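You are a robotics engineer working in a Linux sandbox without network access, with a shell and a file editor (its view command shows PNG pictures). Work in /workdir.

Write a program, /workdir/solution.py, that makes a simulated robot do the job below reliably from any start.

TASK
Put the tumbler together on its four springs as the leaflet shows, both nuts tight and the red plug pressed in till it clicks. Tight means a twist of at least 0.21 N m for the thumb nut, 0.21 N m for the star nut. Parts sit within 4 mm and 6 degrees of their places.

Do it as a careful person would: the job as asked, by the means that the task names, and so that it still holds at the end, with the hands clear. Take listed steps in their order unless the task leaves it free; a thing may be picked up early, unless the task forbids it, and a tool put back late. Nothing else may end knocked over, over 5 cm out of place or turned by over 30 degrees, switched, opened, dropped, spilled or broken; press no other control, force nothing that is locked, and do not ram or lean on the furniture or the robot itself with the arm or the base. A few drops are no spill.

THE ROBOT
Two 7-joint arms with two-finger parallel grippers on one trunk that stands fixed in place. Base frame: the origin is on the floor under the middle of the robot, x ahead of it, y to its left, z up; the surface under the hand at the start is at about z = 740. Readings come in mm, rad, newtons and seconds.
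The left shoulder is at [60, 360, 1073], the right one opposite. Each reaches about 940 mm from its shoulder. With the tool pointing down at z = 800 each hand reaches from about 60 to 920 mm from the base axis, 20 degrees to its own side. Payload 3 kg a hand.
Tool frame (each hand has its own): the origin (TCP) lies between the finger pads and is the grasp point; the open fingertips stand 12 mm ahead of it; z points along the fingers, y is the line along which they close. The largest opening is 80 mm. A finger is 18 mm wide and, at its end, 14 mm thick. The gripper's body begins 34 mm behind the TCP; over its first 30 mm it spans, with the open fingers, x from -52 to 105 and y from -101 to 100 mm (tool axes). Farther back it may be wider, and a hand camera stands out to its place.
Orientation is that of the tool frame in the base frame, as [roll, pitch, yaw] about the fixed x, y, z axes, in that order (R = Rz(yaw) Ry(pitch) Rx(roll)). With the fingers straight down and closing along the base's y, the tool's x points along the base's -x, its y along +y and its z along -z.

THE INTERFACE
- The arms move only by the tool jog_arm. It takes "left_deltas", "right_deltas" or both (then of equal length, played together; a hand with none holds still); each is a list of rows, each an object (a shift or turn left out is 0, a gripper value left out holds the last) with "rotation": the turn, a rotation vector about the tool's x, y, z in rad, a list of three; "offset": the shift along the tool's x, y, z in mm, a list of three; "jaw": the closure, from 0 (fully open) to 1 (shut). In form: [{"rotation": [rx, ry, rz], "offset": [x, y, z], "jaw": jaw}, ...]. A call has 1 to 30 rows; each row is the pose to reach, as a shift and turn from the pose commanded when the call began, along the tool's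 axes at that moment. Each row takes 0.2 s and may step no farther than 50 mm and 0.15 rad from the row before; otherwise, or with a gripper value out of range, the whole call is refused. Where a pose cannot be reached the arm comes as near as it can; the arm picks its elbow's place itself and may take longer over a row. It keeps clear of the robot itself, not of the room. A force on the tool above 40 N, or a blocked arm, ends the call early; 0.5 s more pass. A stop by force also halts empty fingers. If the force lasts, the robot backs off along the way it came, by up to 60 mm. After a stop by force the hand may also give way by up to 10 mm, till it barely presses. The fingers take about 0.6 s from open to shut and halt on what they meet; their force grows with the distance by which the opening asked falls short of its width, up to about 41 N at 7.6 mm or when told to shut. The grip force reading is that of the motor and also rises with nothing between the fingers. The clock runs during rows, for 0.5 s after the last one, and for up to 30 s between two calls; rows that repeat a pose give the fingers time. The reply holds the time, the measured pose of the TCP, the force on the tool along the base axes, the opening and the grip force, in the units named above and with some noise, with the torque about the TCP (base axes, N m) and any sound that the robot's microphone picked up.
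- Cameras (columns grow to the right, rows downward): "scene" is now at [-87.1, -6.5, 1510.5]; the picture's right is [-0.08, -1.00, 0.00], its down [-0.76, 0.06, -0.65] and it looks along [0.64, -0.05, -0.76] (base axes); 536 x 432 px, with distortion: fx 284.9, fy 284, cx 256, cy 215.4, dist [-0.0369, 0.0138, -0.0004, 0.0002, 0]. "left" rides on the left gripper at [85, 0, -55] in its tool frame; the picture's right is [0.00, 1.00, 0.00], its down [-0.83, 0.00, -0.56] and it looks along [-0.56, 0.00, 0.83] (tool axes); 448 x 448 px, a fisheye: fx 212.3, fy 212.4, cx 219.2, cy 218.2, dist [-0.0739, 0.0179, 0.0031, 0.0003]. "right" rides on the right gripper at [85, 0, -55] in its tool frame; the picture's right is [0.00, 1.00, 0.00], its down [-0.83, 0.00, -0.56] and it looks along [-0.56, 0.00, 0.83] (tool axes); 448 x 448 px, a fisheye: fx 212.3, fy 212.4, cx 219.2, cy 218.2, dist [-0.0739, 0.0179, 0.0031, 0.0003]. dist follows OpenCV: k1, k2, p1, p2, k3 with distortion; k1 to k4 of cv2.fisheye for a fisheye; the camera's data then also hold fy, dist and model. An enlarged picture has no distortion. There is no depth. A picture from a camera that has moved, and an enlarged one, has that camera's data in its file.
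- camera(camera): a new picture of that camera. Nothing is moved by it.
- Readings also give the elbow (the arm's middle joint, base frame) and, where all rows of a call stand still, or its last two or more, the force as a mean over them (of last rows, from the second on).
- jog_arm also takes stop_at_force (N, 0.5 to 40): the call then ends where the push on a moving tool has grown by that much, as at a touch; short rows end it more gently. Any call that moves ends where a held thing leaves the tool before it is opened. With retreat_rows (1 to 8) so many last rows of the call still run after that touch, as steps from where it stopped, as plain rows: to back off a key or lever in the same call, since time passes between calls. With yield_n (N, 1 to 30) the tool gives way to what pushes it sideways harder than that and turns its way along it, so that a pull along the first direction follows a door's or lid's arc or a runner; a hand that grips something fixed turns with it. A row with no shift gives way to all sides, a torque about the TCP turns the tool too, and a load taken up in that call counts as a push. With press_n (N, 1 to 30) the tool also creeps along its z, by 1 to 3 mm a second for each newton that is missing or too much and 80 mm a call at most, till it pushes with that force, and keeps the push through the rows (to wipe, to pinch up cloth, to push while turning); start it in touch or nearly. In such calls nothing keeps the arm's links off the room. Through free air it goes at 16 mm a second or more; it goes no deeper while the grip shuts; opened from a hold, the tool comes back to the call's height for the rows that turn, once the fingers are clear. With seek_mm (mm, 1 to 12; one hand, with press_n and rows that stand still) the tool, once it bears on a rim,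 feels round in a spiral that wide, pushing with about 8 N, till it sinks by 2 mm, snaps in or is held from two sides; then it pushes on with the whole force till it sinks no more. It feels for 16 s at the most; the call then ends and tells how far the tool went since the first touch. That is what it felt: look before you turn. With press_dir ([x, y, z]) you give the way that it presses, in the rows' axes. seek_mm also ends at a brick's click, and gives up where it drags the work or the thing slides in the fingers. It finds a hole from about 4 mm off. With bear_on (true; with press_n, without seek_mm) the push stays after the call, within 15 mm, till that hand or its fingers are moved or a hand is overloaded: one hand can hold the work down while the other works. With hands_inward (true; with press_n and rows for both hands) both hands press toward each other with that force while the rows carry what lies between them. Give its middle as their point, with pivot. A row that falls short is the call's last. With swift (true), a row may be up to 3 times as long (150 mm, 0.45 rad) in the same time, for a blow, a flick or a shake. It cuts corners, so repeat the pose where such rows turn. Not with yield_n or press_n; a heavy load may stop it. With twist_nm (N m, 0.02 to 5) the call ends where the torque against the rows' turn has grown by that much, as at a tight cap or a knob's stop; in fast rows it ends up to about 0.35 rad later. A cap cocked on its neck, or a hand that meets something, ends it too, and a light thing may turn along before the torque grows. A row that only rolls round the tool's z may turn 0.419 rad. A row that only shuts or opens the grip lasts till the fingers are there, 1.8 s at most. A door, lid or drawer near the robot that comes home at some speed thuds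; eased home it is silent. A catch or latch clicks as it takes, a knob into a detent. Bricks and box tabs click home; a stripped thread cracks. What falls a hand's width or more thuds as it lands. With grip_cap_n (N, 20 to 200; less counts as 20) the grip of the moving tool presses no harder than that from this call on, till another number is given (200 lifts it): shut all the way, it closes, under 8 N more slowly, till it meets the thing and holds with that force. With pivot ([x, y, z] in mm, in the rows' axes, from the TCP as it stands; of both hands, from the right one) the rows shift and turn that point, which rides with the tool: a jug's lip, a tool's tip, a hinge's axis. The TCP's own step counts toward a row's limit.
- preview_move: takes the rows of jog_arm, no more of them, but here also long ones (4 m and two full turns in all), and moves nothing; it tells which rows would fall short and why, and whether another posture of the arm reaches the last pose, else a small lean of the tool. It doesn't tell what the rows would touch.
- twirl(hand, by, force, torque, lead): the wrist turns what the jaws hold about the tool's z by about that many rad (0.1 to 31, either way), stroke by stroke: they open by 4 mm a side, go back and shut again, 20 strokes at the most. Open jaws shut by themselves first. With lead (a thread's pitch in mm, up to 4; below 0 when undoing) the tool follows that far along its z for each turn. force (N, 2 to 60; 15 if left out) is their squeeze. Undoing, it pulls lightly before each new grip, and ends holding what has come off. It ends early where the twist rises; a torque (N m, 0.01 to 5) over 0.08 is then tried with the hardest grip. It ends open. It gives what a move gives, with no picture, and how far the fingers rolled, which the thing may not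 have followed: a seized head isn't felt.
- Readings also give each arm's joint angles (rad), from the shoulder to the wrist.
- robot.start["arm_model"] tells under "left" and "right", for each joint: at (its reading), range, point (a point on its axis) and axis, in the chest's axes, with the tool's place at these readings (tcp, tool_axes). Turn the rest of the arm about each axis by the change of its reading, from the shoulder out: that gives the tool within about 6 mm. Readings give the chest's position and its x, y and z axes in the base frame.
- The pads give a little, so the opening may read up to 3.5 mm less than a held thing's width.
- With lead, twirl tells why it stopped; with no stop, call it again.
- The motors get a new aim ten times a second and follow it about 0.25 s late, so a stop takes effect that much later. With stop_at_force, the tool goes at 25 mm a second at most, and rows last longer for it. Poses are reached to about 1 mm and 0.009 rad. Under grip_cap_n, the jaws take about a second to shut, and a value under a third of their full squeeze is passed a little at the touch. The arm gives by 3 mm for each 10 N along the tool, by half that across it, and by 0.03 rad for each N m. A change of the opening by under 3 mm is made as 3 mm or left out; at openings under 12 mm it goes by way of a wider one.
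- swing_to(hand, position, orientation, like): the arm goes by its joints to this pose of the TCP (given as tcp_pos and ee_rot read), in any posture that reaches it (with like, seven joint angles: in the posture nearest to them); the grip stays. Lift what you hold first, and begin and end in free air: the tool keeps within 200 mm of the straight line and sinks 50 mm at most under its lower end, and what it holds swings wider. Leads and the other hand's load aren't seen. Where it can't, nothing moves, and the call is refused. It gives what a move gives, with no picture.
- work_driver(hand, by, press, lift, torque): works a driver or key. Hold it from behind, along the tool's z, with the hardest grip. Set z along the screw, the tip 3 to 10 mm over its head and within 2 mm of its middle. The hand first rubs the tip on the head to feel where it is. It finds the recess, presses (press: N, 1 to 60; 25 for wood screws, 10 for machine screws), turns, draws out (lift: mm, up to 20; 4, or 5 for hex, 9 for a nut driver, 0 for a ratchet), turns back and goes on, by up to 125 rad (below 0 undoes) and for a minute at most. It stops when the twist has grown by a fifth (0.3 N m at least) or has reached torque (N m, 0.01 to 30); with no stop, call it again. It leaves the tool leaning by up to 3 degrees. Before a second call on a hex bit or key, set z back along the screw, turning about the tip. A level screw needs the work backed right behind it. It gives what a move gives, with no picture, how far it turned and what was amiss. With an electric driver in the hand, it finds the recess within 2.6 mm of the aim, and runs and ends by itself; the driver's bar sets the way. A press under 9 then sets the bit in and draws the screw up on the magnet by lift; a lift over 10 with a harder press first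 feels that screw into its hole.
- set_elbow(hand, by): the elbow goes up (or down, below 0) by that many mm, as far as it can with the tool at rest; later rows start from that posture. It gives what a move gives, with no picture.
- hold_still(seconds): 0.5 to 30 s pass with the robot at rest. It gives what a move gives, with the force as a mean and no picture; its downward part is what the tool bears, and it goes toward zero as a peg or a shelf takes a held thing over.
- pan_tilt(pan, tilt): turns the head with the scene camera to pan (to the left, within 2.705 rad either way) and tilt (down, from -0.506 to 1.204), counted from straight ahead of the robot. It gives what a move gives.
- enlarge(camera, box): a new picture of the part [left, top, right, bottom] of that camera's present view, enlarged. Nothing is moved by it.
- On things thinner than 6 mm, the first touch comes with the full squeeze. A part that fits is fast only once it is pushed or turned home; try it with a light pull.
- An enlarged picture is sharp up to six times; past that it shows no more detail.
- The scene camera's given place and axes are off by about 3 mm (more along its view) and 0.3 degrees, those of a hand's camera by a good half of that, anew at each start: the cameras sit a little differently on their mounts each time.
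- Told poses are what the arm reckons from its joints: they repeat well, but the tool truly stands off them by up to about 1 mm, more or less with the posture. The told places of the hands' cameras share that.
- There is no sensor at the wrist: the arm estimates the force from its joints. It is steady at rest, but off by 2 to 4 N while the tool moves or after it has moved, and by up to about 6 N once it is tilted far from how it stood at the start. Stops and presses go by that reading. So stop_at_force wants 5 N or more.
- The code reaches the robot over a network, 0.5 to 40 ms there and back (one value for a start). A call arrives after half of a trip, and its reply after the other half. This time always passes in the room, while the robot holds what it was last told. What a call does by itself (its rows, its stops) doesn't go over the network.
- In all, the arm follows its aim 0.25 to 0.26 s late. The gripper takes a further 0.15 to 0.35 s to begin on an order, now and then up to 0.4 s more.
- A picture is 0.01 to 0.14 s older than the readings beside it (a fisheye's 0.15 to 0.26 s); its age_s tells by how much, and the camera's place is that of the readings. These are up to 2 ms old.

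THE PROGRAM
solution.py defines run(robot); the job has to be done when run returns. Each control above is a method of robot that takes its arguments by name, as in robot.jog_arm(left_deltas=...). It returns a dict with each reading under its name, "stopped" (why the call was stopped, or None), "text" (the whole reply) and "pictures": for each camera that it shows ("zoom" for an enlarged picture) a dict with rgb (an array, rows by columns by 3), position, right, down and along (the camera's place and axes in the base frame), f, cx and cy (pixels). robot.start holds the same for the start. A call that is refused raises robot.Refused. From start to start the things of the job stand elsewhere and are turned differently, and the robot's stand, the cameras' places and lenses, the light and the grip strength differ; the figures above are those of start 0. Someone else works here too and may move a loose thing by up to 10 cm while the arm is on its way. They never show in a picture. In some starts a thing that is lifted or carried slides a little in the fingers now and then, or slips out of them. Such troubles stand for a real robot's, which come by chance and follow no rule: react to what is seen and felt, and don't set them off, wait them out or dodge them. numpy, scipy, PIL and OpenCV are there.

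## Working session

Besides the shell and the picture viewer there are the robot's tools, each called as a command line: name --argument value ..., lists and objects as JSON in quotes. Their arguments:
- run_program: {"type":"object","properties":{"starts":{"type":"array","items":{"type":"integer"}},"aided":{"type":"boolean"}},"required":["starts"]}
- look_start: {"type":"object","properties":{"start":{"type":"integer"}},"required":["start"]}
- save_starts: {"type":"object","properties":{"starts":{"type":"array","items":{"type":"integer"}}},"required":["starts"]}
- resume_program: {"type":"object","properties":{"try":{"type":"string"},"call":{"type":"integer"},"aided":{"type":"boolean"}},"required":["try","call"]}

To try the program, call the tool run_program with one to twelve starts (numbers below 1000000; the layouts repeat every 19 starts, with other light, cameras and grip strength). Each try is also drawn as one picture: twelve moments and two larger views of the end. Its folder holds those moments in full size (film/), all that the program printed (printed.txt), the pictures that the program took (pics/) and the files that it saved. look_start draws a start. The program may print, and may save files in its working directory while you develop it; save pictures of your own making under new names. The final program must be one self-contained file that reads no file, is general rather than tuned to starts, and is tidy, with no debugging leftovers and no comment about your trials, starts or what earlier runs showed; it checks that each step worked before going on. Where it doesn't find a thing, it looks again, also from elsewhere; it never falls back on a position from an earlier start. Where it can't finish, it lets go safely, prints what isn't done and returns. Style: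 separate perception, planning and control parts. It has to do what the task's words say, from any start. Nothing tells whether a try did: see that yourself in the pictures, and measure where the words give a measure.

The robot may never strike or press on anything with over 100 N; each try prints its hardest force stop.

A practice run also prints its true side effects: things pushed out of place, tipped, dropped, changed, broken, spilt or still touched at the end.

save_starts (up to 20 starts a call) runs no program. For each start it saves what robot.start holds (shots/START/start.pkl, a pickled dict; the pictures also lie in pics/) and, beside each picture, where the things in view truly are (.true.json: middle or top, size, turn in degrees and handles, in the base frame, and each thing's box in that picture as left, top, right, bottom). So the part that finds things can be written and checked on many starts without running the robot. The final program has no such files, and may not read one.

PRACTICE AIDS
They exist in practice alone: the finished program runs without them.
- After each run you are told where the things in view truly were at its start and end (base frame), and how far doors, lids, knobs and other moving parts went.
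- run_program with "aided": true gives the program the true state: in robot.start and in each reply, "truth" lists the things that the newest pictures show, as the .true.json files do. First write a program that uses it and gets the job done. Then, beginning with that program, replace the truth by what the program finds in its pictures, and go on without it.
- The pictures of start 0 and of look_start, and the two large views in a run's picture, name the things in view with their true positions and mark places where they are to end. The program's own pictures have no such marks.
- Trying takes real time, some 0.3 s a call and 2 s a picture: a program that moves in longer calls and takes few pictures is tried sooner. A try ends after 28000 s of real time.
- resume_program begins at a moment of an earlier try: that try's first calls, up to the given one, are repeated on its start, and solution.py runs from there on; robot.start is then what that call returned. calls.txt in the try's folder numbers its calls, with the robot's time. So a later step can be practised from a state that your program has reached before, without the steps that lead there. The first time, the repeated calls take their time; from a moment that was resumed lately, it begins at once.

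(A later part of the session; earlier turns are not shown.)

View /tmp/v.png

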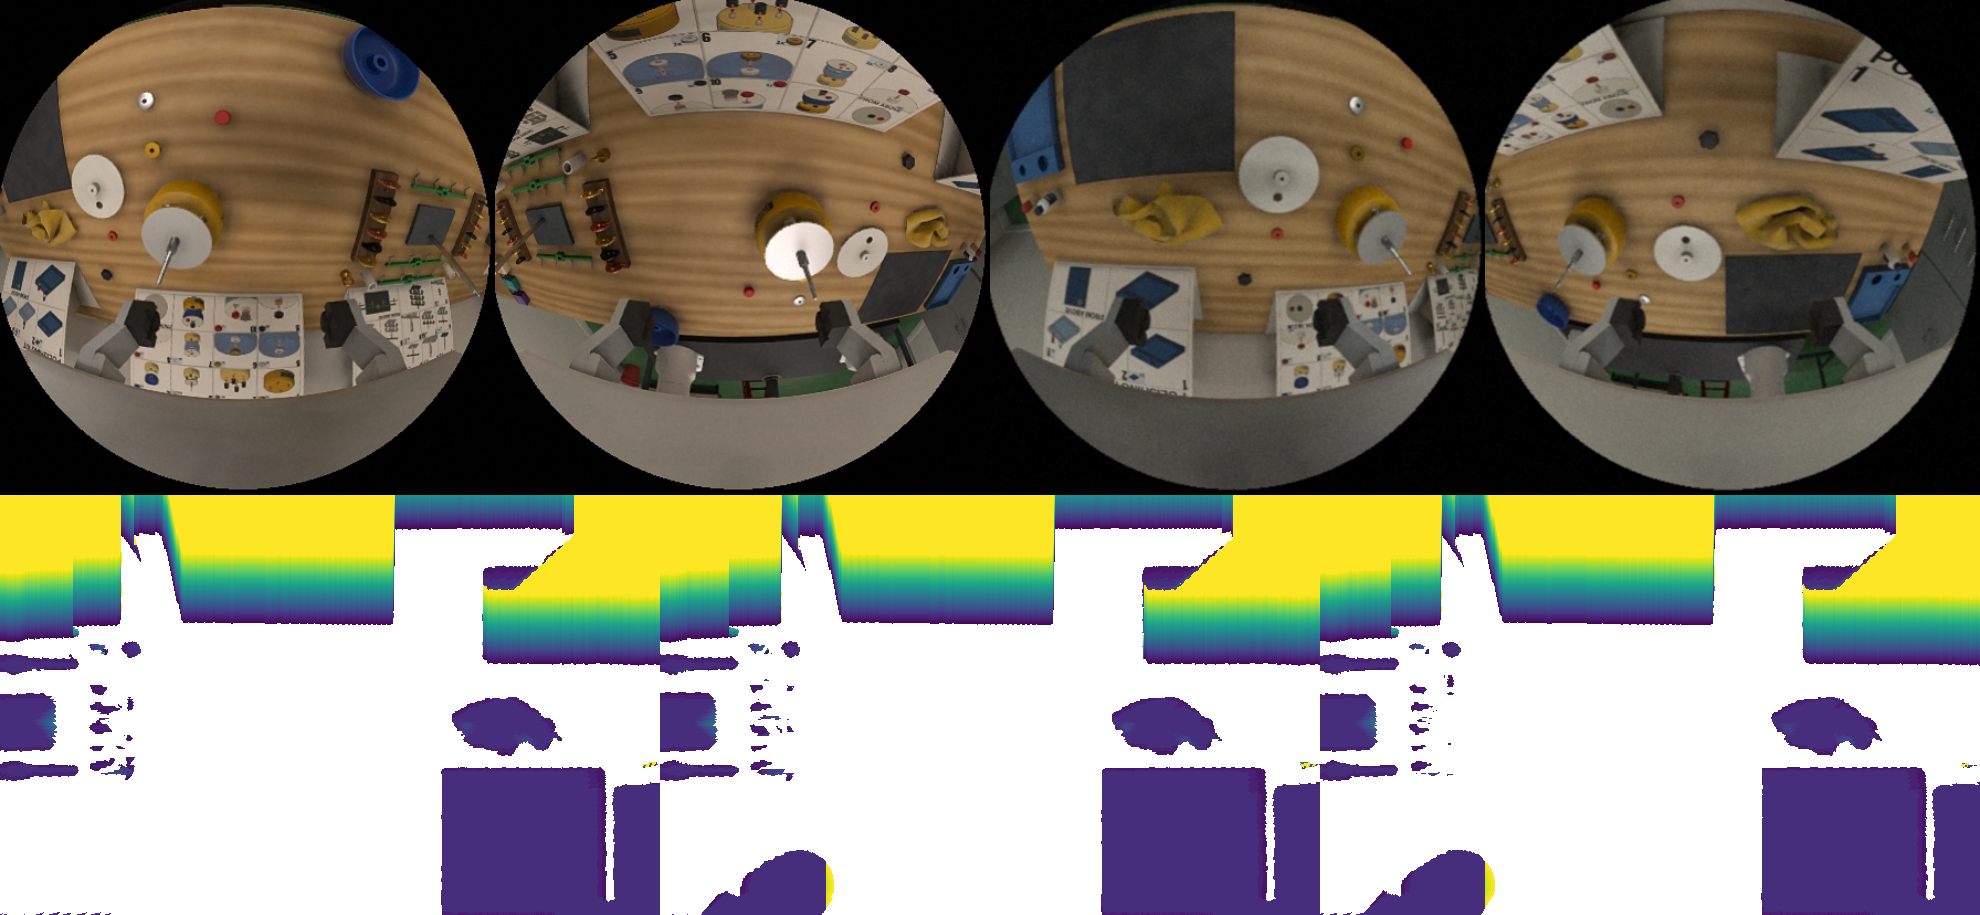

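```bash
cd /workdir && wc -l src/*.py && cat src/a_head.py
```

```text
  257 src/a_head.py
  362 src/b_perception.py
  395 src/c_planning.py
  203 src/d_control.py
  540 src/e_job.py
 1757 total
"""Puts the vibratory tumbler together, in the order that its leaflet shows.

The file has five parts: the parts list, perception, planning, control and the job itself.
Lengths are in mm, angles in rad. A pose is [x, y, z, roll, pitch, yaw]. A part's frame has its
origin in the middle of its foot. A hand's frame has its origin at the TCP, z toward the wrist,
y along the jaws' travel and x away from the camera: with no roll or pitch the fingers point down.
"""
import itertools
from dataclasses import dataclass, field, replace

import cv2
import numpy as np
from scipy import ndimage, optimize
from scipy.spatial.transform import Rotation


class Mishap(Exception):
    """A step went wrong in a way that a fresh look may mend. The upset part may have fallen over."""

    def __init__(self, message, upset=None):
        super().__init__(message)
        self.upset = upset


class Failure(Exception):
    """The job cannot be finished."""


def pose_at(x=0.0, y=0.0, z=0.0, roll=0.0, pitch=0.0, yaw=0.0):
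    return np.array([x, y, z, roll, pitch, yaw], float)


def axes_of(pose):
    return Rotation.from_euler("xyz", pose[..., 3:]).as_matrix()


def place(pose, points):
    """Points of the pose's own frame, in the frame that the pose is given in."""
    return np.asarray(points, float) @ axes_of(pose).T + pose[:3]


def compose(outer, inner):
    angles = Rotation.from_matrix(axes_of(outer) @ axes_of(inner)).as_euler("xyz")
    angles[2] = nearest_angle(angles[2], outer[5] + inner[5])
    return np.r_[place(outer, inner[:3]), angles]


def invert(pose):
    axes = axes_of(pose).T
    return np.r_[-axes @ pose[:3], Rotation.from_matrix(axes).as_euler("xyz")]


def raised(pose, by):
    return pose + pose_at(z=by)


def at_height(pose, z):
    return raised(pose, z - pose[2])


def heading(angle):
    return np.array([np.cos(angle), np.sin(angle)])


def unit(vectors):
    return vectors / np.linalg.norm(vectors, axis=-1, keepdims=True)


def square_to(direction, vectors):
    return vectors - direction * np.sum(vectors * direction, -1, keepdims=True)


def apart(a, b):
    """The level distance between two places."""
    return float(np.hypot(a[0] - b[0], a[1] - b[1]))


def nearest_angle(angle, to, period=2 * np.pi):
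    return angle + period * np.round((to - angle) / period)


# ---------------------------------------------------------------------------------------------
# The parts list
# ---------------------------------------------------------------------------------------------
# An edge takes the camera's place in the part's frame and gives points and their tangents.

def ring(radius, z, at=(0, 0), count=40, lobes=0.0):
    """A level circle that is seen all round; lobes is the depth of a six-fold ripple."""
    angles = np.linspace(0, 2 * np.pi, count, endpoint=False)

    def curve(a):
        r = radius + lobes * np.cos(6 * a)
        return np.c_[at[0] + r * np.cos(a), at[1] + r * np.sin(a), np.full(count, z)]

    traced = curve(angles), curve(angles + 0.01) - curve(angles - 0.01)
    return lambda eye: traced


def arc(radius, z, count=20):
    """The side of a low circle that faces the camera; it is hidden from straight above."""
    def trace(eye):
        shown = count if np.hypot(*eye[:2]) > radius + 15 else 0
        a = np.arctan2(eye[1], eye[0]) + np.linspace(-1.2, 1.2, shown)
        return np.c_[radius * np.cos(a), radius * np.sin(a), np.full(shown, z)], np.c_[-np.sin(a), np.cos(a), 0 * a]
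    return trace


def flanks(low, high, at=(0, 0), count=8):
    """The two outlines of a round wall between the circles low and high, each (radius, z)."""
    def trace(eye):
        shown = count if apart(eye, at) > high[0] + 15 else 0
        toward = np.arctan2(eye[1] - at[1], eye[0] - at[0])
        ends = np.array([[[*(at + radius * heading(toward + side)), z] for radius, z in (low, high)]
                         for side in (np.pi / 2, -np.pi / 2)])
        return (np.linspace(ends[:, 0], ends[:, 1], shown).reshape(-1, 3),
                np.tile(ends[:, 1] - ends[:, 0], (shown, 1)))
    return trace


def solid(profile, frame, lobes):
    """The rims and flanks of a turned part that stands in this frame, as far as it does not hide them itself."""
    (radii, heights), axes = np.transpose(profile), axes_of(frame)
    edges = [ring(radius, z, count=8 + int(2.5 * radius), lobes=lobes * (radius == radii.max()))
             for radius, z in profile]
    edges += [flanks(low, high, count=int((high[1] - low[1]) / 1.5))
              for low, high in zip(profile, profile[1:]) if high[1] - low[1] > 3]

    def trace(eye):
        eye = (eye - frame[:3]) @ axes
        points, tangents = (np.vstack(arrays) for arrays in zip(*(edge(eye) for edge in edges)))
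        x, y, z = (points + np.reshape([1, 2, 4, 7, 11, 16, 22], (-1, 1, 1)) * unit(eye - points)).T
        shown = (np.hypot(x, y) >= np.interp(z, heights, radii, 0, 0) - 0.3 - lobes).all(1)
        return points[shown] @ axes.T + frame[:3], tangents[shown] @ axes.T
    return trace


@dataclass(frozen=True, eq=False)
class Part:
    name: str
    bulk: tuple            # (radius, top) of the cylinders that enclose it, the widest first
    edges: tuple           # what a camera sees of it from above
    face: tuple            # (radius, z) of a circle on which its colour shows
    tint: tuple            # log red/green, green/blue and brightness there, less the table's
    grip_z: float = 0.0    # the TCP above its foot
    grip_width: float = 0.0
    grip_aside: float = 0.0
    grip: str = "across"   # its axis, or "endwise" or "anyhow"
    squeeze: float = 200.0
    dome: float = 0.0      # how far its top bulges above its wall
    period: float = 0.0    # the turn after which it looks the same; 0 if it is round
    profile: tuple = ()    # (radius, z) along its outside, from the foot up
    tilts: tuple = ()      # at which it can come to rest after a fall, in degrees
    upright: "Thing" = None    # of a fallen part: the part itself, with its pose in this one's frame

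    @property
    def kind(self):
        return self if self.upright is None else self.upright.part

    @property
    def tilt(self):
        return 0.0 if self.upright is None else self.upright.pose[4]

    @property
    def aslant(self):
        return 0 < self.tilt < np.pi

    @property
    def radius(self):
        return self.bulk[0][0]

    @property
    def wall(self):
        """The top of the wall that the fingers take."""
        return self.height - self.dome

    @property
    def height(self):
        return self.bulk[-1][1]


PEGS = [42 * heading(np.pi / 4 + k * np.pi / 2) for k in range(4)]
PEG_TOP = 73.0
FILLER = (40.0, 0.0)
ROD_TOP = 112.0

BASE = Part("base", ((70, 60),),
            (ring(67.5, 58.5, count=60), *(ring(3.5, PEG_TOP, at, 16) for at in PEGS)),
            face=(58, 60), tint=(0.03, 0.8, 0.3), period=np.pi / 2)
SPRING = Part("spring", ((9.5, 30.5),),
              (ring(9.3, 30), ring(6.9, 30), flanks((9.4, 2), (9.4, 29)), arc(9.4, 1)),
              face=(8.3, 22), tint=(-0.16, -0.31, -0.05), grip_z=29, grip_width=19, squeeze=20,
              profile=tuple((9, z) for z in np.linspace(0, 29.5, 18)), tilts=(90,))
PLATE = Part("plate", ((58, 14), (8, 45), (4, ROD_TOP)),
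             (ring(58.1, 14.2, count=80), flanks((3, 75), (3, 110))),
             face=(40, 14), tint=(-0.2, -0.35, 0.3), grip_z=100, grip_width=6)
BOWL = Part("bowl", ((68.5, 60),),
            (ring(68.2, 59.8, count=60), ring(64.6, 59.8, count=60), ring(16.2, 34.8), ring(8.7, 34.8)),
            face=(40, 20), tint=(-0.55, -0.92, -0.7), grip_z=63, grip_width=4.5, grip_aside=66.4)
CLAMP_WASHER = Part("clamp washer", ((16, 9),), (ring(4.6, 8.5), ring(16.1, 6)),
                    face=(10, 8), tint=(-0.19, -0.34, 0.3), grip_z=13.7, grip_width=30, squeeze=20, dome=3,
                    profile=((4.6, 0), (16.1, 0), (16.1, 6), (4.6, 8.6)), tilts=(90, 180))
THUMB_NUT = Part("thumb nut", ((15, 14),), (ring(4.4, 13.8), ring(14.6, 13.4), arc(15, 4)),
                 face=(9, 14), tint=(0.05, 0.66, -0.03), grip_z=18, grip_width=30, squeeze=20,
                 profile=((4.4, 0), (9, 0), (9, 5), (15, 5), (15, 13.7), (4.4, 13.7)), tilts=(90, 180))
LID = Part("lid", ((71, 10), (13, 23.5)),
           (ring(71, 9.5, count=60), ring(12.8, 22.5), ring(3.4, 23.4, count=20), ring(8.7, 9.5, FILLER)),
           face=(58, 9), tint=(-0.2, -0.36, 0.45), grip_z=22.5, grip_width=25.5, period=2 * np.pi)
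RUBBER_WASHER = Part("rubber washer", ((12, 8),), (ring(3.6, 8.3), ring(12, 7.7), arc(12, 0.5)),
                     face=(8, 8), tint=(0.55, -0.06, -0.57), grip_z=13.7, grip_width=22, squeeze=20,
                     profile=((3.6, 0), (12, 0), (12, 8), (3.6, 8)), tilts=(90,))
STAR_NUT = Part("star nut", ((16, 19),), (ring(15, 18.5, count=72, lobes=1.0),),
                face=(9, 19), tint=(-0.18, -0.33, -0.82), grip_z=20, grip_width=31, squeeze=20, period=np.pi / 3,
                profile=((3.7, 0), (9, 0), (9, 6), (15.6, 7.3), (15.6, 17.5)), tilts=(48, 90, 180))
PLUG = Part("plug", ((12.5, 18),), (ring(12.2, 17.7), flanks((12.5, 7), (12.5, 17)), arc(12.5, 6)),
            face=(6, 18), tint=(0.92, -0.24, -0.72), grip_z=20, grip_width=24,
            profile=((7.3, 0), (8.5, 6), (12.5, 6), (12.5, 16.5), (11, 18)), tilts=(49, 90, 180))

PEG = Part("peg", ((6.5, PEG_TOP),), (ring(3.5, PEG_TOP, count=24),), face=(0, PEG_TOP), tint=(0, 0, 0))
ROD_EDGES = (ring(2.2, ROD_TOP, count=24), ring(3, ROD_TOP - 1, count=24))
BOSS_EDGES = (ring(8, 45, count=32),)     # round the rod's foot
FILLER_EDGES = (ring(8.7, 9.5),)
PLATE_UNDERSIDE = (ring(58.1, 9, count=60),
                   *(edge for at in PEGS for edge in (flanks((6, 9), (6, 5), at, 4), flanks((6, 5), (3.3, 0), at, 5),
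                                                      ring(3.3, 0, at, 8))))
LABEL_Z, LABEL_TURN = 25.0, -np.pi / 2   # the label's middle on the base's wall, seen from the filler's side


@dataclass(eq=False)
class Thing:
    """A part and where it is."""
    part: Part
    pose: np.ndarray


# The leaflet's steps: each part with its seat in the base's frame.
STEPS = (*(Thing(SPRING, pose_at(*at, 60)) for at in PEGS), Thing(PLATE, pose_at(z=80.5)), Thing(BOWL, pose_at(z=95)),
         Thing(CLAMP_WASHER, pose_at(z=130)), Thing(THUMB_NUT, pose_at(z=139)), Thing(LID, pose_at(z=149.8)),
         Thing(RUBBER_WASHER, pose_at(z=172.5)), Thing(STAR_NUT, pose_at(z=181)), Thing(PLUG, pose_at(*FILLER, 153)))
TURN_OF = {step.part: k for k, step in enumerate(STEPS)}     # the last step that takes such a part


def stance(part, tilt):
    """The part as it rests when tipped by tilt toward +x, with the middle of its widest wall above the origin."""
    radii, heights = np.transpose(part.profile)
    middle, level = heights[radii == radii.max()].mean(), tilt in (0, np.pi)
    frame = pose_at(-middle * np.sin(tilt), 0, np.max(radii * np.sin(tilt) - heights * np.cos(tilt)), pitch=tilt)
    top, waist = frame[2] + np.max(radii * np.sin(tilt) + heights * np.cos(tilt)), frame[2] + middle * np.cos(tilt)
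    return replace(part, bulk=((np.hypot(radii, (heights - middle) * np.sin(tilt)).max(), top),),
                   edges=(solid(part.profile, frame, 1.2 * (level and part is STAR_NUT)),),
                   face=(part.face[0] if level else 3.5, waist + 5), grip_z=waist + 2, dome=top - waist,
                   period=part.period if level else 2 * np.pi if 180 in part.tilts else np.pi,
                   upright=Thing(part, frame))


STANCES = {part: [stance(part, np.radians(tilt)) for tilt in (0, *part.tilts)] for part in TURN_OF if part.tilts}
```

```bash
cd /workdir && sed -n 1,420p src/b_perception.py
```

```text
# ---------------------------------------------------------------------------------------------
# Perception
# ---------------------------------------------------------------------------------------------

CELL = 2.0
GRID = np.stack(np.meshgrid(np.arange(220, 1060, CELL), np.arange(-660, 660, CELL), indexing="ij"), -1)
LOW, TALLEST = 35.0, 270.0
TINT_SPREAD = np.array([0.25, 0.45, 0.8])
WORST_MISMATCH = 2.2


def cells_of(points):
    index = np.round((points[..., :2] - GRID[0, 0]) / CELL).astype(int)
    return tuple(np.clip(index[..., k], 0, GRID.shape[k] - 1) for k in (0, 1))


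def distances_from(centre):
    return np.hypot(GRID[..., 0] - centre[0], GRID[..., 1] - centre[1])


def sample(image, pixels, order=1):
    return ndimage.map_coordinates(image, [pixels[..., 1], pixels[..., 0]], order=order)


@dataclass
class Mount:
    """Where a camera sits in its hand's frame. The rows of axes are right, down and along."""
    origin: np.ndarray
    axes: np.ndarray

    def adjusted(self, change):
        return Mount(self.origin + change[:3], self.axes @ Rotation.from_rotvec(change[3:]).as_matrix().T)


class View:
    """A picture, with the pose of the hand whose camera took it."""

    def __init__(self, picture, hand, mount):
        self.picture, self.hand, self.mount = picture, hand, mount
        self.origin = place(hand, mount.origin)
        self.axes = mount.axes @ axes_of(hand).T
        self._gradients = {}
        self._tints = None

    def project(self, points):
        lens = self.picture
        x, y, z = np.moveaxis((np.asarray(points, float) - self.origin) @ self.axes.T, -1, 0)
        if lens.get("model") == "fisheye":
            off_axis = np.hypot(x, y) + 1e-9
            angle = np.arctan2(off_axis, z)
            gain = angle * np.polyval([*lens["dist"][::-1], 1], angle ** 2) / off_axis
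        else:
            gain = 1 / np.maximum(z, 1e-3)
        return np.stack([lens["f"] * gain * x + lens["cx"], lens.get("fy", lens["f"]) * gain * y + lens["cy"]], -1)

    def scale(self, point):
        """Pixels per mm at this point."""
        return float(np.linalg.norm(self.project(point + self.axes[0]) - self.project(point)))

    def slant(self, point):
        """The angle between the vertical and the line of sight to this point."""
        return float(np.arctan2(apart(self.origin, point), self.origin[2] - point[2]))

    @property
    def tints(self):
        """Log red/green, green/blue and green: a change of light only shifts these."""
        if self._tints is None:
            logs = np.log(cv2.GaussianBlur(self.picture["rgb"].astype(np.float32), (0, 0), 0.7) + 4)
            self._tints = np.dstack([logs[..., 0] - logs[..., 1], logs[..., 1] - logs[..., 2], logs[..., 1]])
        return self._tints

    def tints_at(self, points):
        """The tints of those of the points that lie in the picture."""
        pixels = np.round(self.project(points)).astype(int).reshape(-1, 2)
        pixels = pixels[((pixels >= 0) & (pixels < self.tints.shape[1::-1])).all(1)]
        return self.tints[pixels[:, 1], pixels[:, 0]]

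    def support(self, points, tangents, blur):
        """How plainly, from 0 to 1, the picture has an edge along the tangent at each point."""
        blur = round(max(blur, 0.8), 1)
        if blur not in self._gradients:
            image = self.picture["rgb"].astype(np.float32)
            image = cv2.GaussianBlur(image / image.mean(), (0, 0), blur) * 1.25 * blur
            gx, gy = cv2.Sobel(image, -1, 1, 0, ksize=1), cv2.Sobel(image, -1, 0, 1, ksize=1)
            self._gradients[blur] = (gx * gx - gy * gy).mean(2), 2 * (gx * gy).mean(2)
        pixels = self.project(points)
        tx, ty = np.moveaxis(self.project(points + 0.01 * tangents) - pixels, -1, 0)
        straight, diagonal = (sample(image, pixels) for image in self._gradients[blur])
        energy = (straight * (ty * ty - tx * tx) - 2 * diagonal * tx * ty) / (tx * tx + ty * ty + 1e-18)
        contrast = np.sqrt(np.maximum(energy, 0))
        return contrast / (contrast + 0.12)


def trace(edges, pose, eye):
    """The points and tangents of a part's edges at this pose, as they show from the eye."""
    axes = axes_of(pose)
    traced = [edge((eye - pose[:3]) @ axes) for edge in edges]
    points, tangents = (np.vstack(arrays) @ axes.T for arrays in zip(*traced))
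    return points + pose[:3], tangents


def best_on_grid(views, edges, centre, offsets, blur):
    """The pose, among the centre plus all combinations of offsets, that the views support best."""
    shifts = np.array(list(itertools.product(*offsets[:3])))
    best = centre, -1.0
    for turn in itertools.product(*offsets[3:]):
        pose = centre + np.r_[0, 0, 0, turn]
        scores = np.zeros(len(shifts))
        for view in views:
            points, tangents = trace(edges, pose, view.origin)
            scores += view.support(points + shifts[:, None], tangents, blur * view.scale(centre[:3])).mean(1)
        if scores.max() / len(views) > best[1]:
            best = pose + np.r_[shifts[scores.argmax()], 0, 0, 0], float(scores.max() / len(views))
    return best


def fit(views, edges, guess, span, coarse=0.8, fine=0.25):
    """Searches within span of the guess for the pose at which the edges show. Gives pose and score.

    coarse and fine are the blur, in mm, of the first search and of the last refinement.
    """
    lever = np.linalg.norm(trace(edges, pose_at(), np.full(3, 200.0))[0], axis=1).mean()
    unit = np.r_[np.ones(3), np.full(3, 1 / lever)]
    counts = np.ceil(span / (1.2 * coarse * unit)).astype(int)
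    pose, score = best_on_grid(views, edges, guess,
                               [np.linspace(-s, s, 2 * n + 1) for s, n in zip(span, counts)], coarse)
    for blur, step in ((coarse, coarse / 2), (2 * fine, fine), (fine, fine / 2), (fine, fine / 6)):
        offsets = [np.array([0, -step, step]) * u if s else [0.0] for s, u in zip(span, unit)]
        for _ in range(8):
            previous = pose
            pose, score = best_on_grid(views, edges, pose, offsets, min(blur, coarse))
            if np.allclose(pose, previous) or (np.abs(pose - guess) > 1.2 * span + 1e-9).any():
                break
    return pose, score


def locate(views, part, guess, reach, coarse=0.8):
    """Finds an upright part at the guess's height. A part that is not round may have any turn."""
    if part.radius > 40:
        guess = fit(views, part.edges[:1], guess, pose_at(reach, reach), max(coarse, reach / 15))[0]
        reach = 3.0
    return fit(views, part.edges, guess, pose_at(reach, reach, yaw=part.period / 2), coarse)


def judge_stance(views, part, guess):
    """Tells how a small part lies: the stance that explains the most edges, with its pose and score."""
    def evidence(choice):
        model, pose, _ = choice
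        supports = [view.support(*trace(model.edges, pose, view.origin), 0.3 * view.scale(pose[:3])) for view in views]
        return np.sum(np.concatenate(supports) - 0.2) * (1.0 if model.tilt else 1.15)

    def candidate(model):
        rough = fit(views, model.edges, guess, pose_at(12, 12, yaw=model.period / 2), 1.2, 0.6)[0]
        return model, *fit(views, model.edges, rough, pose_at(6, 6, yaw=min(model.period, 0.15)), 0.5, 0.3)

    return max(map(candidate, STANCES[part]), key=evidence)


def circle(centre, radius, count=32):
    return ring(radius, 0, count=count)(None)[0] + centre[:3]


def tint_error(view, part, pose, table_tint):
    """How far the colour at this pose is from the part's; up to about 1 for the part itself."""
    seen = view.tints_at(circle(raised(pose, part.face[1]), part.face[0]))
    if len(seen) < 8:
        return np.inf
    return float(np.linalg.norm((np.median(seen, 0) - table_tint - part.tint) / TINT_SPREAD))


def table_tint(view, table):
    """The table's colour: the commonest one in front of the robot."""
    spots = GRID[60:280:3, 180:480:3].reshape(-1, 2)
    seen = view.tints_at(np.c_[spots, np.full(len(spots), table)])
    tint = np.median(seen, 0)
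    return np.median(seen[np.abs(seen - tint)[:, :2].max(1) < 0.15], 0)


def bare_table(view, tint):
    """The pixels that show nothing but the table."""
    hue = tint[:2] / np.linalg.norm(tint[:2])
    strength = view.tints[..., :2] @ hue / np.linalg.norm(tint[:2])
    stray = view.tints[..., :2] @ [hue[1], -hue[0]]
    shade = view.tints[..., 2] - tint[2]
    mask = (strength > 0.55) & (strength < 1.6) & (np.abs(stray) < 0.11) & (shade > -1.1) & (shade < 0.4)
    labels, _ = ndimage.label(ndimage.binary_erosion(mask, np.ones((3, 3))))
    return (np.bincount(labels.ravel()) > 600)[labels] & (labels > 0)


def carve(views, tints, table):
    """The height above the table up to which each cell may be taken: no view sees the table through it."""
    masks = [bare_table(view, tint).astype(np.uint8) for view, tint in zip(views, tints)]
    heights = np.zeros(GRID.shape[:2], np.float32)
    taken = np.ones(GRID.shape[:2], bool)
    for z in np.arange(5, TALLEST, 10):
        points = np.c_[GRID[taken], np.full(taken.sum(), table + z)]
        taken[taken] = ~np.any([sample(mask, view.project(points), 0) for view, mask in zip(views, masks)], 0)
        heights[taken] = z + 10
    return trimmed(heights)


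def trimmed(heights):
    """Carving leaves a peak over every wide thing. Those in front are taken down; a leaflet behind leans back."""
    rows, beyond = np.arange(len(heights))[:, None], 2 * len(heights)
    before = CELL * (rows - np.maximum.accumulate(np.where(heights > 0, -beyond, rows), 0))
    behind = CELL * (np.minimum.accumulate(np.where(heights > 0, beyond, rows)[::-1], 0)[::-1] - rows)
    wide, in_front = before + behind > 170, GRID[..., 0] + behind < 780
    peak = 1.5 * CELL * ndimage.distance_transform_edt(heights > 0)
    slope = np.minimum(1.95 * before, TALLEST)
    return np.select([ndimage.maximum_filter(wide & in_front, 9), wide & (before < 150), wide],
                     [np.minimum(heights, LOW), slope, heights],
                     np.clip(heights - peak, np.minimum(heights, LOW), None)).astype(np.float32)


def shaved(heights, by):
    """The heights with the sides of the wide things cut back: those sides are partly shadow or overhang."""
    size = int(2 * by / CELL) + 1
    wide = ndimage.maximum_filter(ndimage.minimum_filter(heights, 3 * size), 4 * size) > 0
    return np.where(wide, ndimage.minimum_filter(heights, size), heights)


def footprints(heights):
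    """The middle and the radius of every round spot that stands on the table."""
    inside = ndimage.distance_transform_edt(ndimage.binary_fill_holes(heights > 0) & ~wide_gaps(heights)) * CELL
    smooth = ndimage.gaussian_filter(inside, 1.0)
    peaks = (smooth == ndimage.maximum_filter(smooth, 11)) & (inside > 3.5) & (inside < 95)
    return list(zip(GRID[peaks], inside[peaks]))


def wide_gaps(heights):
    labels, _ = ndimage.label(heights == 0)
    return (np.bincount(labels.ravel()) > 150)[labels] & (labels > 0)


def mismatch(views, tints, part, pose, radius, upset):
    """How badly a footprint of this radius suits the part, and the part's pose there.

    An upset part may lie in any way, and is then known by its colour alone.
    """
    size_error = abs(radius - part.radius) / (4 + 0.12 * part.radius)
    if size_error > 2.5:
        return np.inf, pose
    steepest = sorted(zip(views, tints), key=lambda sight: sight[0].slant(pose))[:3]

    def colour_error(model, at):
        return np.median([tint_error(view, model, at, tint) for view, tint in steepest])

    choices = [(0.7 + 1.6 * colour_error(model, pose), pose) for model in STANCES.get(part, [])[1:] if upset]
    if colour_error(part, pose) < 2.5:
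        pose, score = locate([view for view, _ in steepest], part, pose, 4 + 0.1 * part.radius, coarse=1.5)
        choices.append((colour_error(part, pose) + 0.3 * size_error + 4 * (0.6 - score), pose))
    return min(choices, key=lambda choice: choice[0], default=(np.inf, pose))


@dataclass
class Hints:
    """What earlier looks and mishaps tell about where the parts are."""
    fixtures: np.ndarray = field(default_factory=lambda: np.zeros(GRID.shape[:2], bool))   # cells with other things
    barred: np.ndarray = field(default_factory=lambda: np.zeros(GRID.shape[:2], bool))     # cells not to search
    doubted: list = field(default_factory=list)     # things that did not stand a closer look
    upset: set = field(default_factory=set)         # parts that may have fallen over


def share_out(views, tints, spots, wanted, hints):
    """Shares the footprints out among the wanted (part, height of its foot); None where none suits.

    Fixtures and doubted things are taken only for want of better ones.
    """
    spots = [(centre, radius) for centre, radius in spots if not hints.barred[cells_of(centre)]]
    if not spots:
        return [None] * len(wanted)
    old = [hints.fixtures[cells_of(centre)] for centre, _ in spots]
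    suits = {(part, z): [mismatch(views, tints, part, pose_at(*centre, z), radius, part in hints.upset and not known)
                         for (centre, radius), known in zip(spots, old)] for part, z in set(wanted)}
    costs = np.array([[min(cost, WORST_MISMATCH) for cost, _ in suits[kind]] for kind in wanted])
    for unlikely in [np.tile(old, (len(wanted), 1))] + [
            np.outer([part is thing.part.kind for part, _ in wanted], [apart(thing.pose, at) < 15 for at, _ in spots])
            for thing in hints.doubted]:
        costs[unlikely] += 0.7 * (WORST_MISMATCH - costs[unlikely])
    found = [None] * len(wanted)
    for k, spot in zip(*optimize.linear_sum_assignment(costs)):
        if costs[k, spot] < WORST_MISMATCH:
            found[k] = Thing(wanted[k][0], suits[wanted[k]][spot][1])
    return found


def identify(views, tints, heights, wanted, hints):
    """Finds the wanted parts. One that touches another thing has a footprint only once that thing's is taken away."""
    found = share_out(views, tints, footprints(heights), wanted, hints)
    rest, missing = np.where(hints.fixtures, 0, heights), []
    for k, thing in enumerate(found):
        if thing is None or hints.fixtures[cells_of(thing.pose)]:
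            missing.append(k)
        else:
            rest[distances_from(thing.pose) < thing.part.radius + 2 * CELL] = 0
    if missing and hints.upset:
        for k, thing in zip(missing, share_out(views, tints, footprints(rest), [wanted[k] for k in missing], hints)):
            found[k] = thing or found[k]
    return found


def erase(heights, thing):
    """Takes a known part's own trace out of the carved heights."""
    distance = distances_from(thing.pose)
    labels, _ = ndimage.label(heights > 0)
    own = np.isin(labels, labels[distance < thing.part.radius]) & (labels > 0)
    alone = own.any() and distance[own].max() < thing.part.radius + 35
    heights[own if alone else distance < thing.part.radius + 8] = 0


def filler_side(views, tints, base):
    """The base's yaw, counted toward the side on which the lid's filler hole belongs.

    The pegs leave four choices, and the label on the wall tells them apart.
    """
    yellowness = []
    for yaw in base[5] + np.arange(4) * np.pi / 2:
        seen = []
        for view, tint in zip(views, tints):
            for angle in yaw + LABEL_TURN + np.linspace(-0.4, 0.4, 9):
                point = np.r_[base[:2] + BASE.radius * heading(angle), base[2] + LABEL_Z]
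                sight = (view.origin - point) / np.linalg.norm(view.origin - point)
                if sight[:2] @ heading(angle) > 0.15:
                    seen += [colour[1] - tint[1] for colour in view.tints_at(point)]
        yellowness.append(np.percentile(seen, 75) if seen else 0.1)
    return nearest_angle(base[5] + np.argmin(yellowness) * np.pi / 2, 0.0)


def sight_pegs(view, base):
    """Each peg that the view shows, as its place on the base, its pixel and the pixels per mm there."""
    near = fit([view], BASE.edges[1:], base, pose_at(8, 8, yaw=0.06))[0]
    near = fit([view], BASE.edges[1:], near, pose_at(2, 2, 4, yaw=0.01))[0]
    pegs = [fit([view], PEG.edges, compose(near, pose_at(*at)), pose_at(0.8, 0.8), 0.5) for at in PEGS]
    return [(at, view.project(raised(peg, PEG_TOP)[:3]), view.scale(peg[:3]))
            for at, (peg, score) in zip(PEGS, pegs) if score > 0.3]


def calibrate(views, base):
    """The camera's true mount and the base's pose, from views of the pegs at several turns of the hand.

    The pegs in one view share the arm's error, which is larger than that of each sighting.
    """
    sightings = [(view, pegs) for view in views for pegs in [sight_pegs(view, base)] if len(pegs) > 1]
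    if len(sightings) < 0.7 * len(views):
        return None

    def solved(change):
        return views[0].mount.adjusted(change[:6]), base + pose_at(*change[6:8], yaw=change[8])

    def errors(change):
        (mount, pose), weighted = solved(change), [change[:3] / 1.8, change[3:6] / 0.003]
        for view, pegs in sightings:
            view = View(view.picture, view.hand, mount)
            misses = np.array([(view.project(place(pose, [*at, PEG_TOP])) - pixel) / scale
                               for at, pixel, scale in pegs])
            weighted += [misses.mean(0) / 0.5, np.ravel(misses - misses.mean(0)) / 0.15]
        return np.concatenate(weighted)

    best = optimize.least_squares(errors, np.zeros(9), loss="soft_l1", f_scale=2, x_scale="jac")
    return solved(best.x) if best.cost < len(best.fun) else None
```

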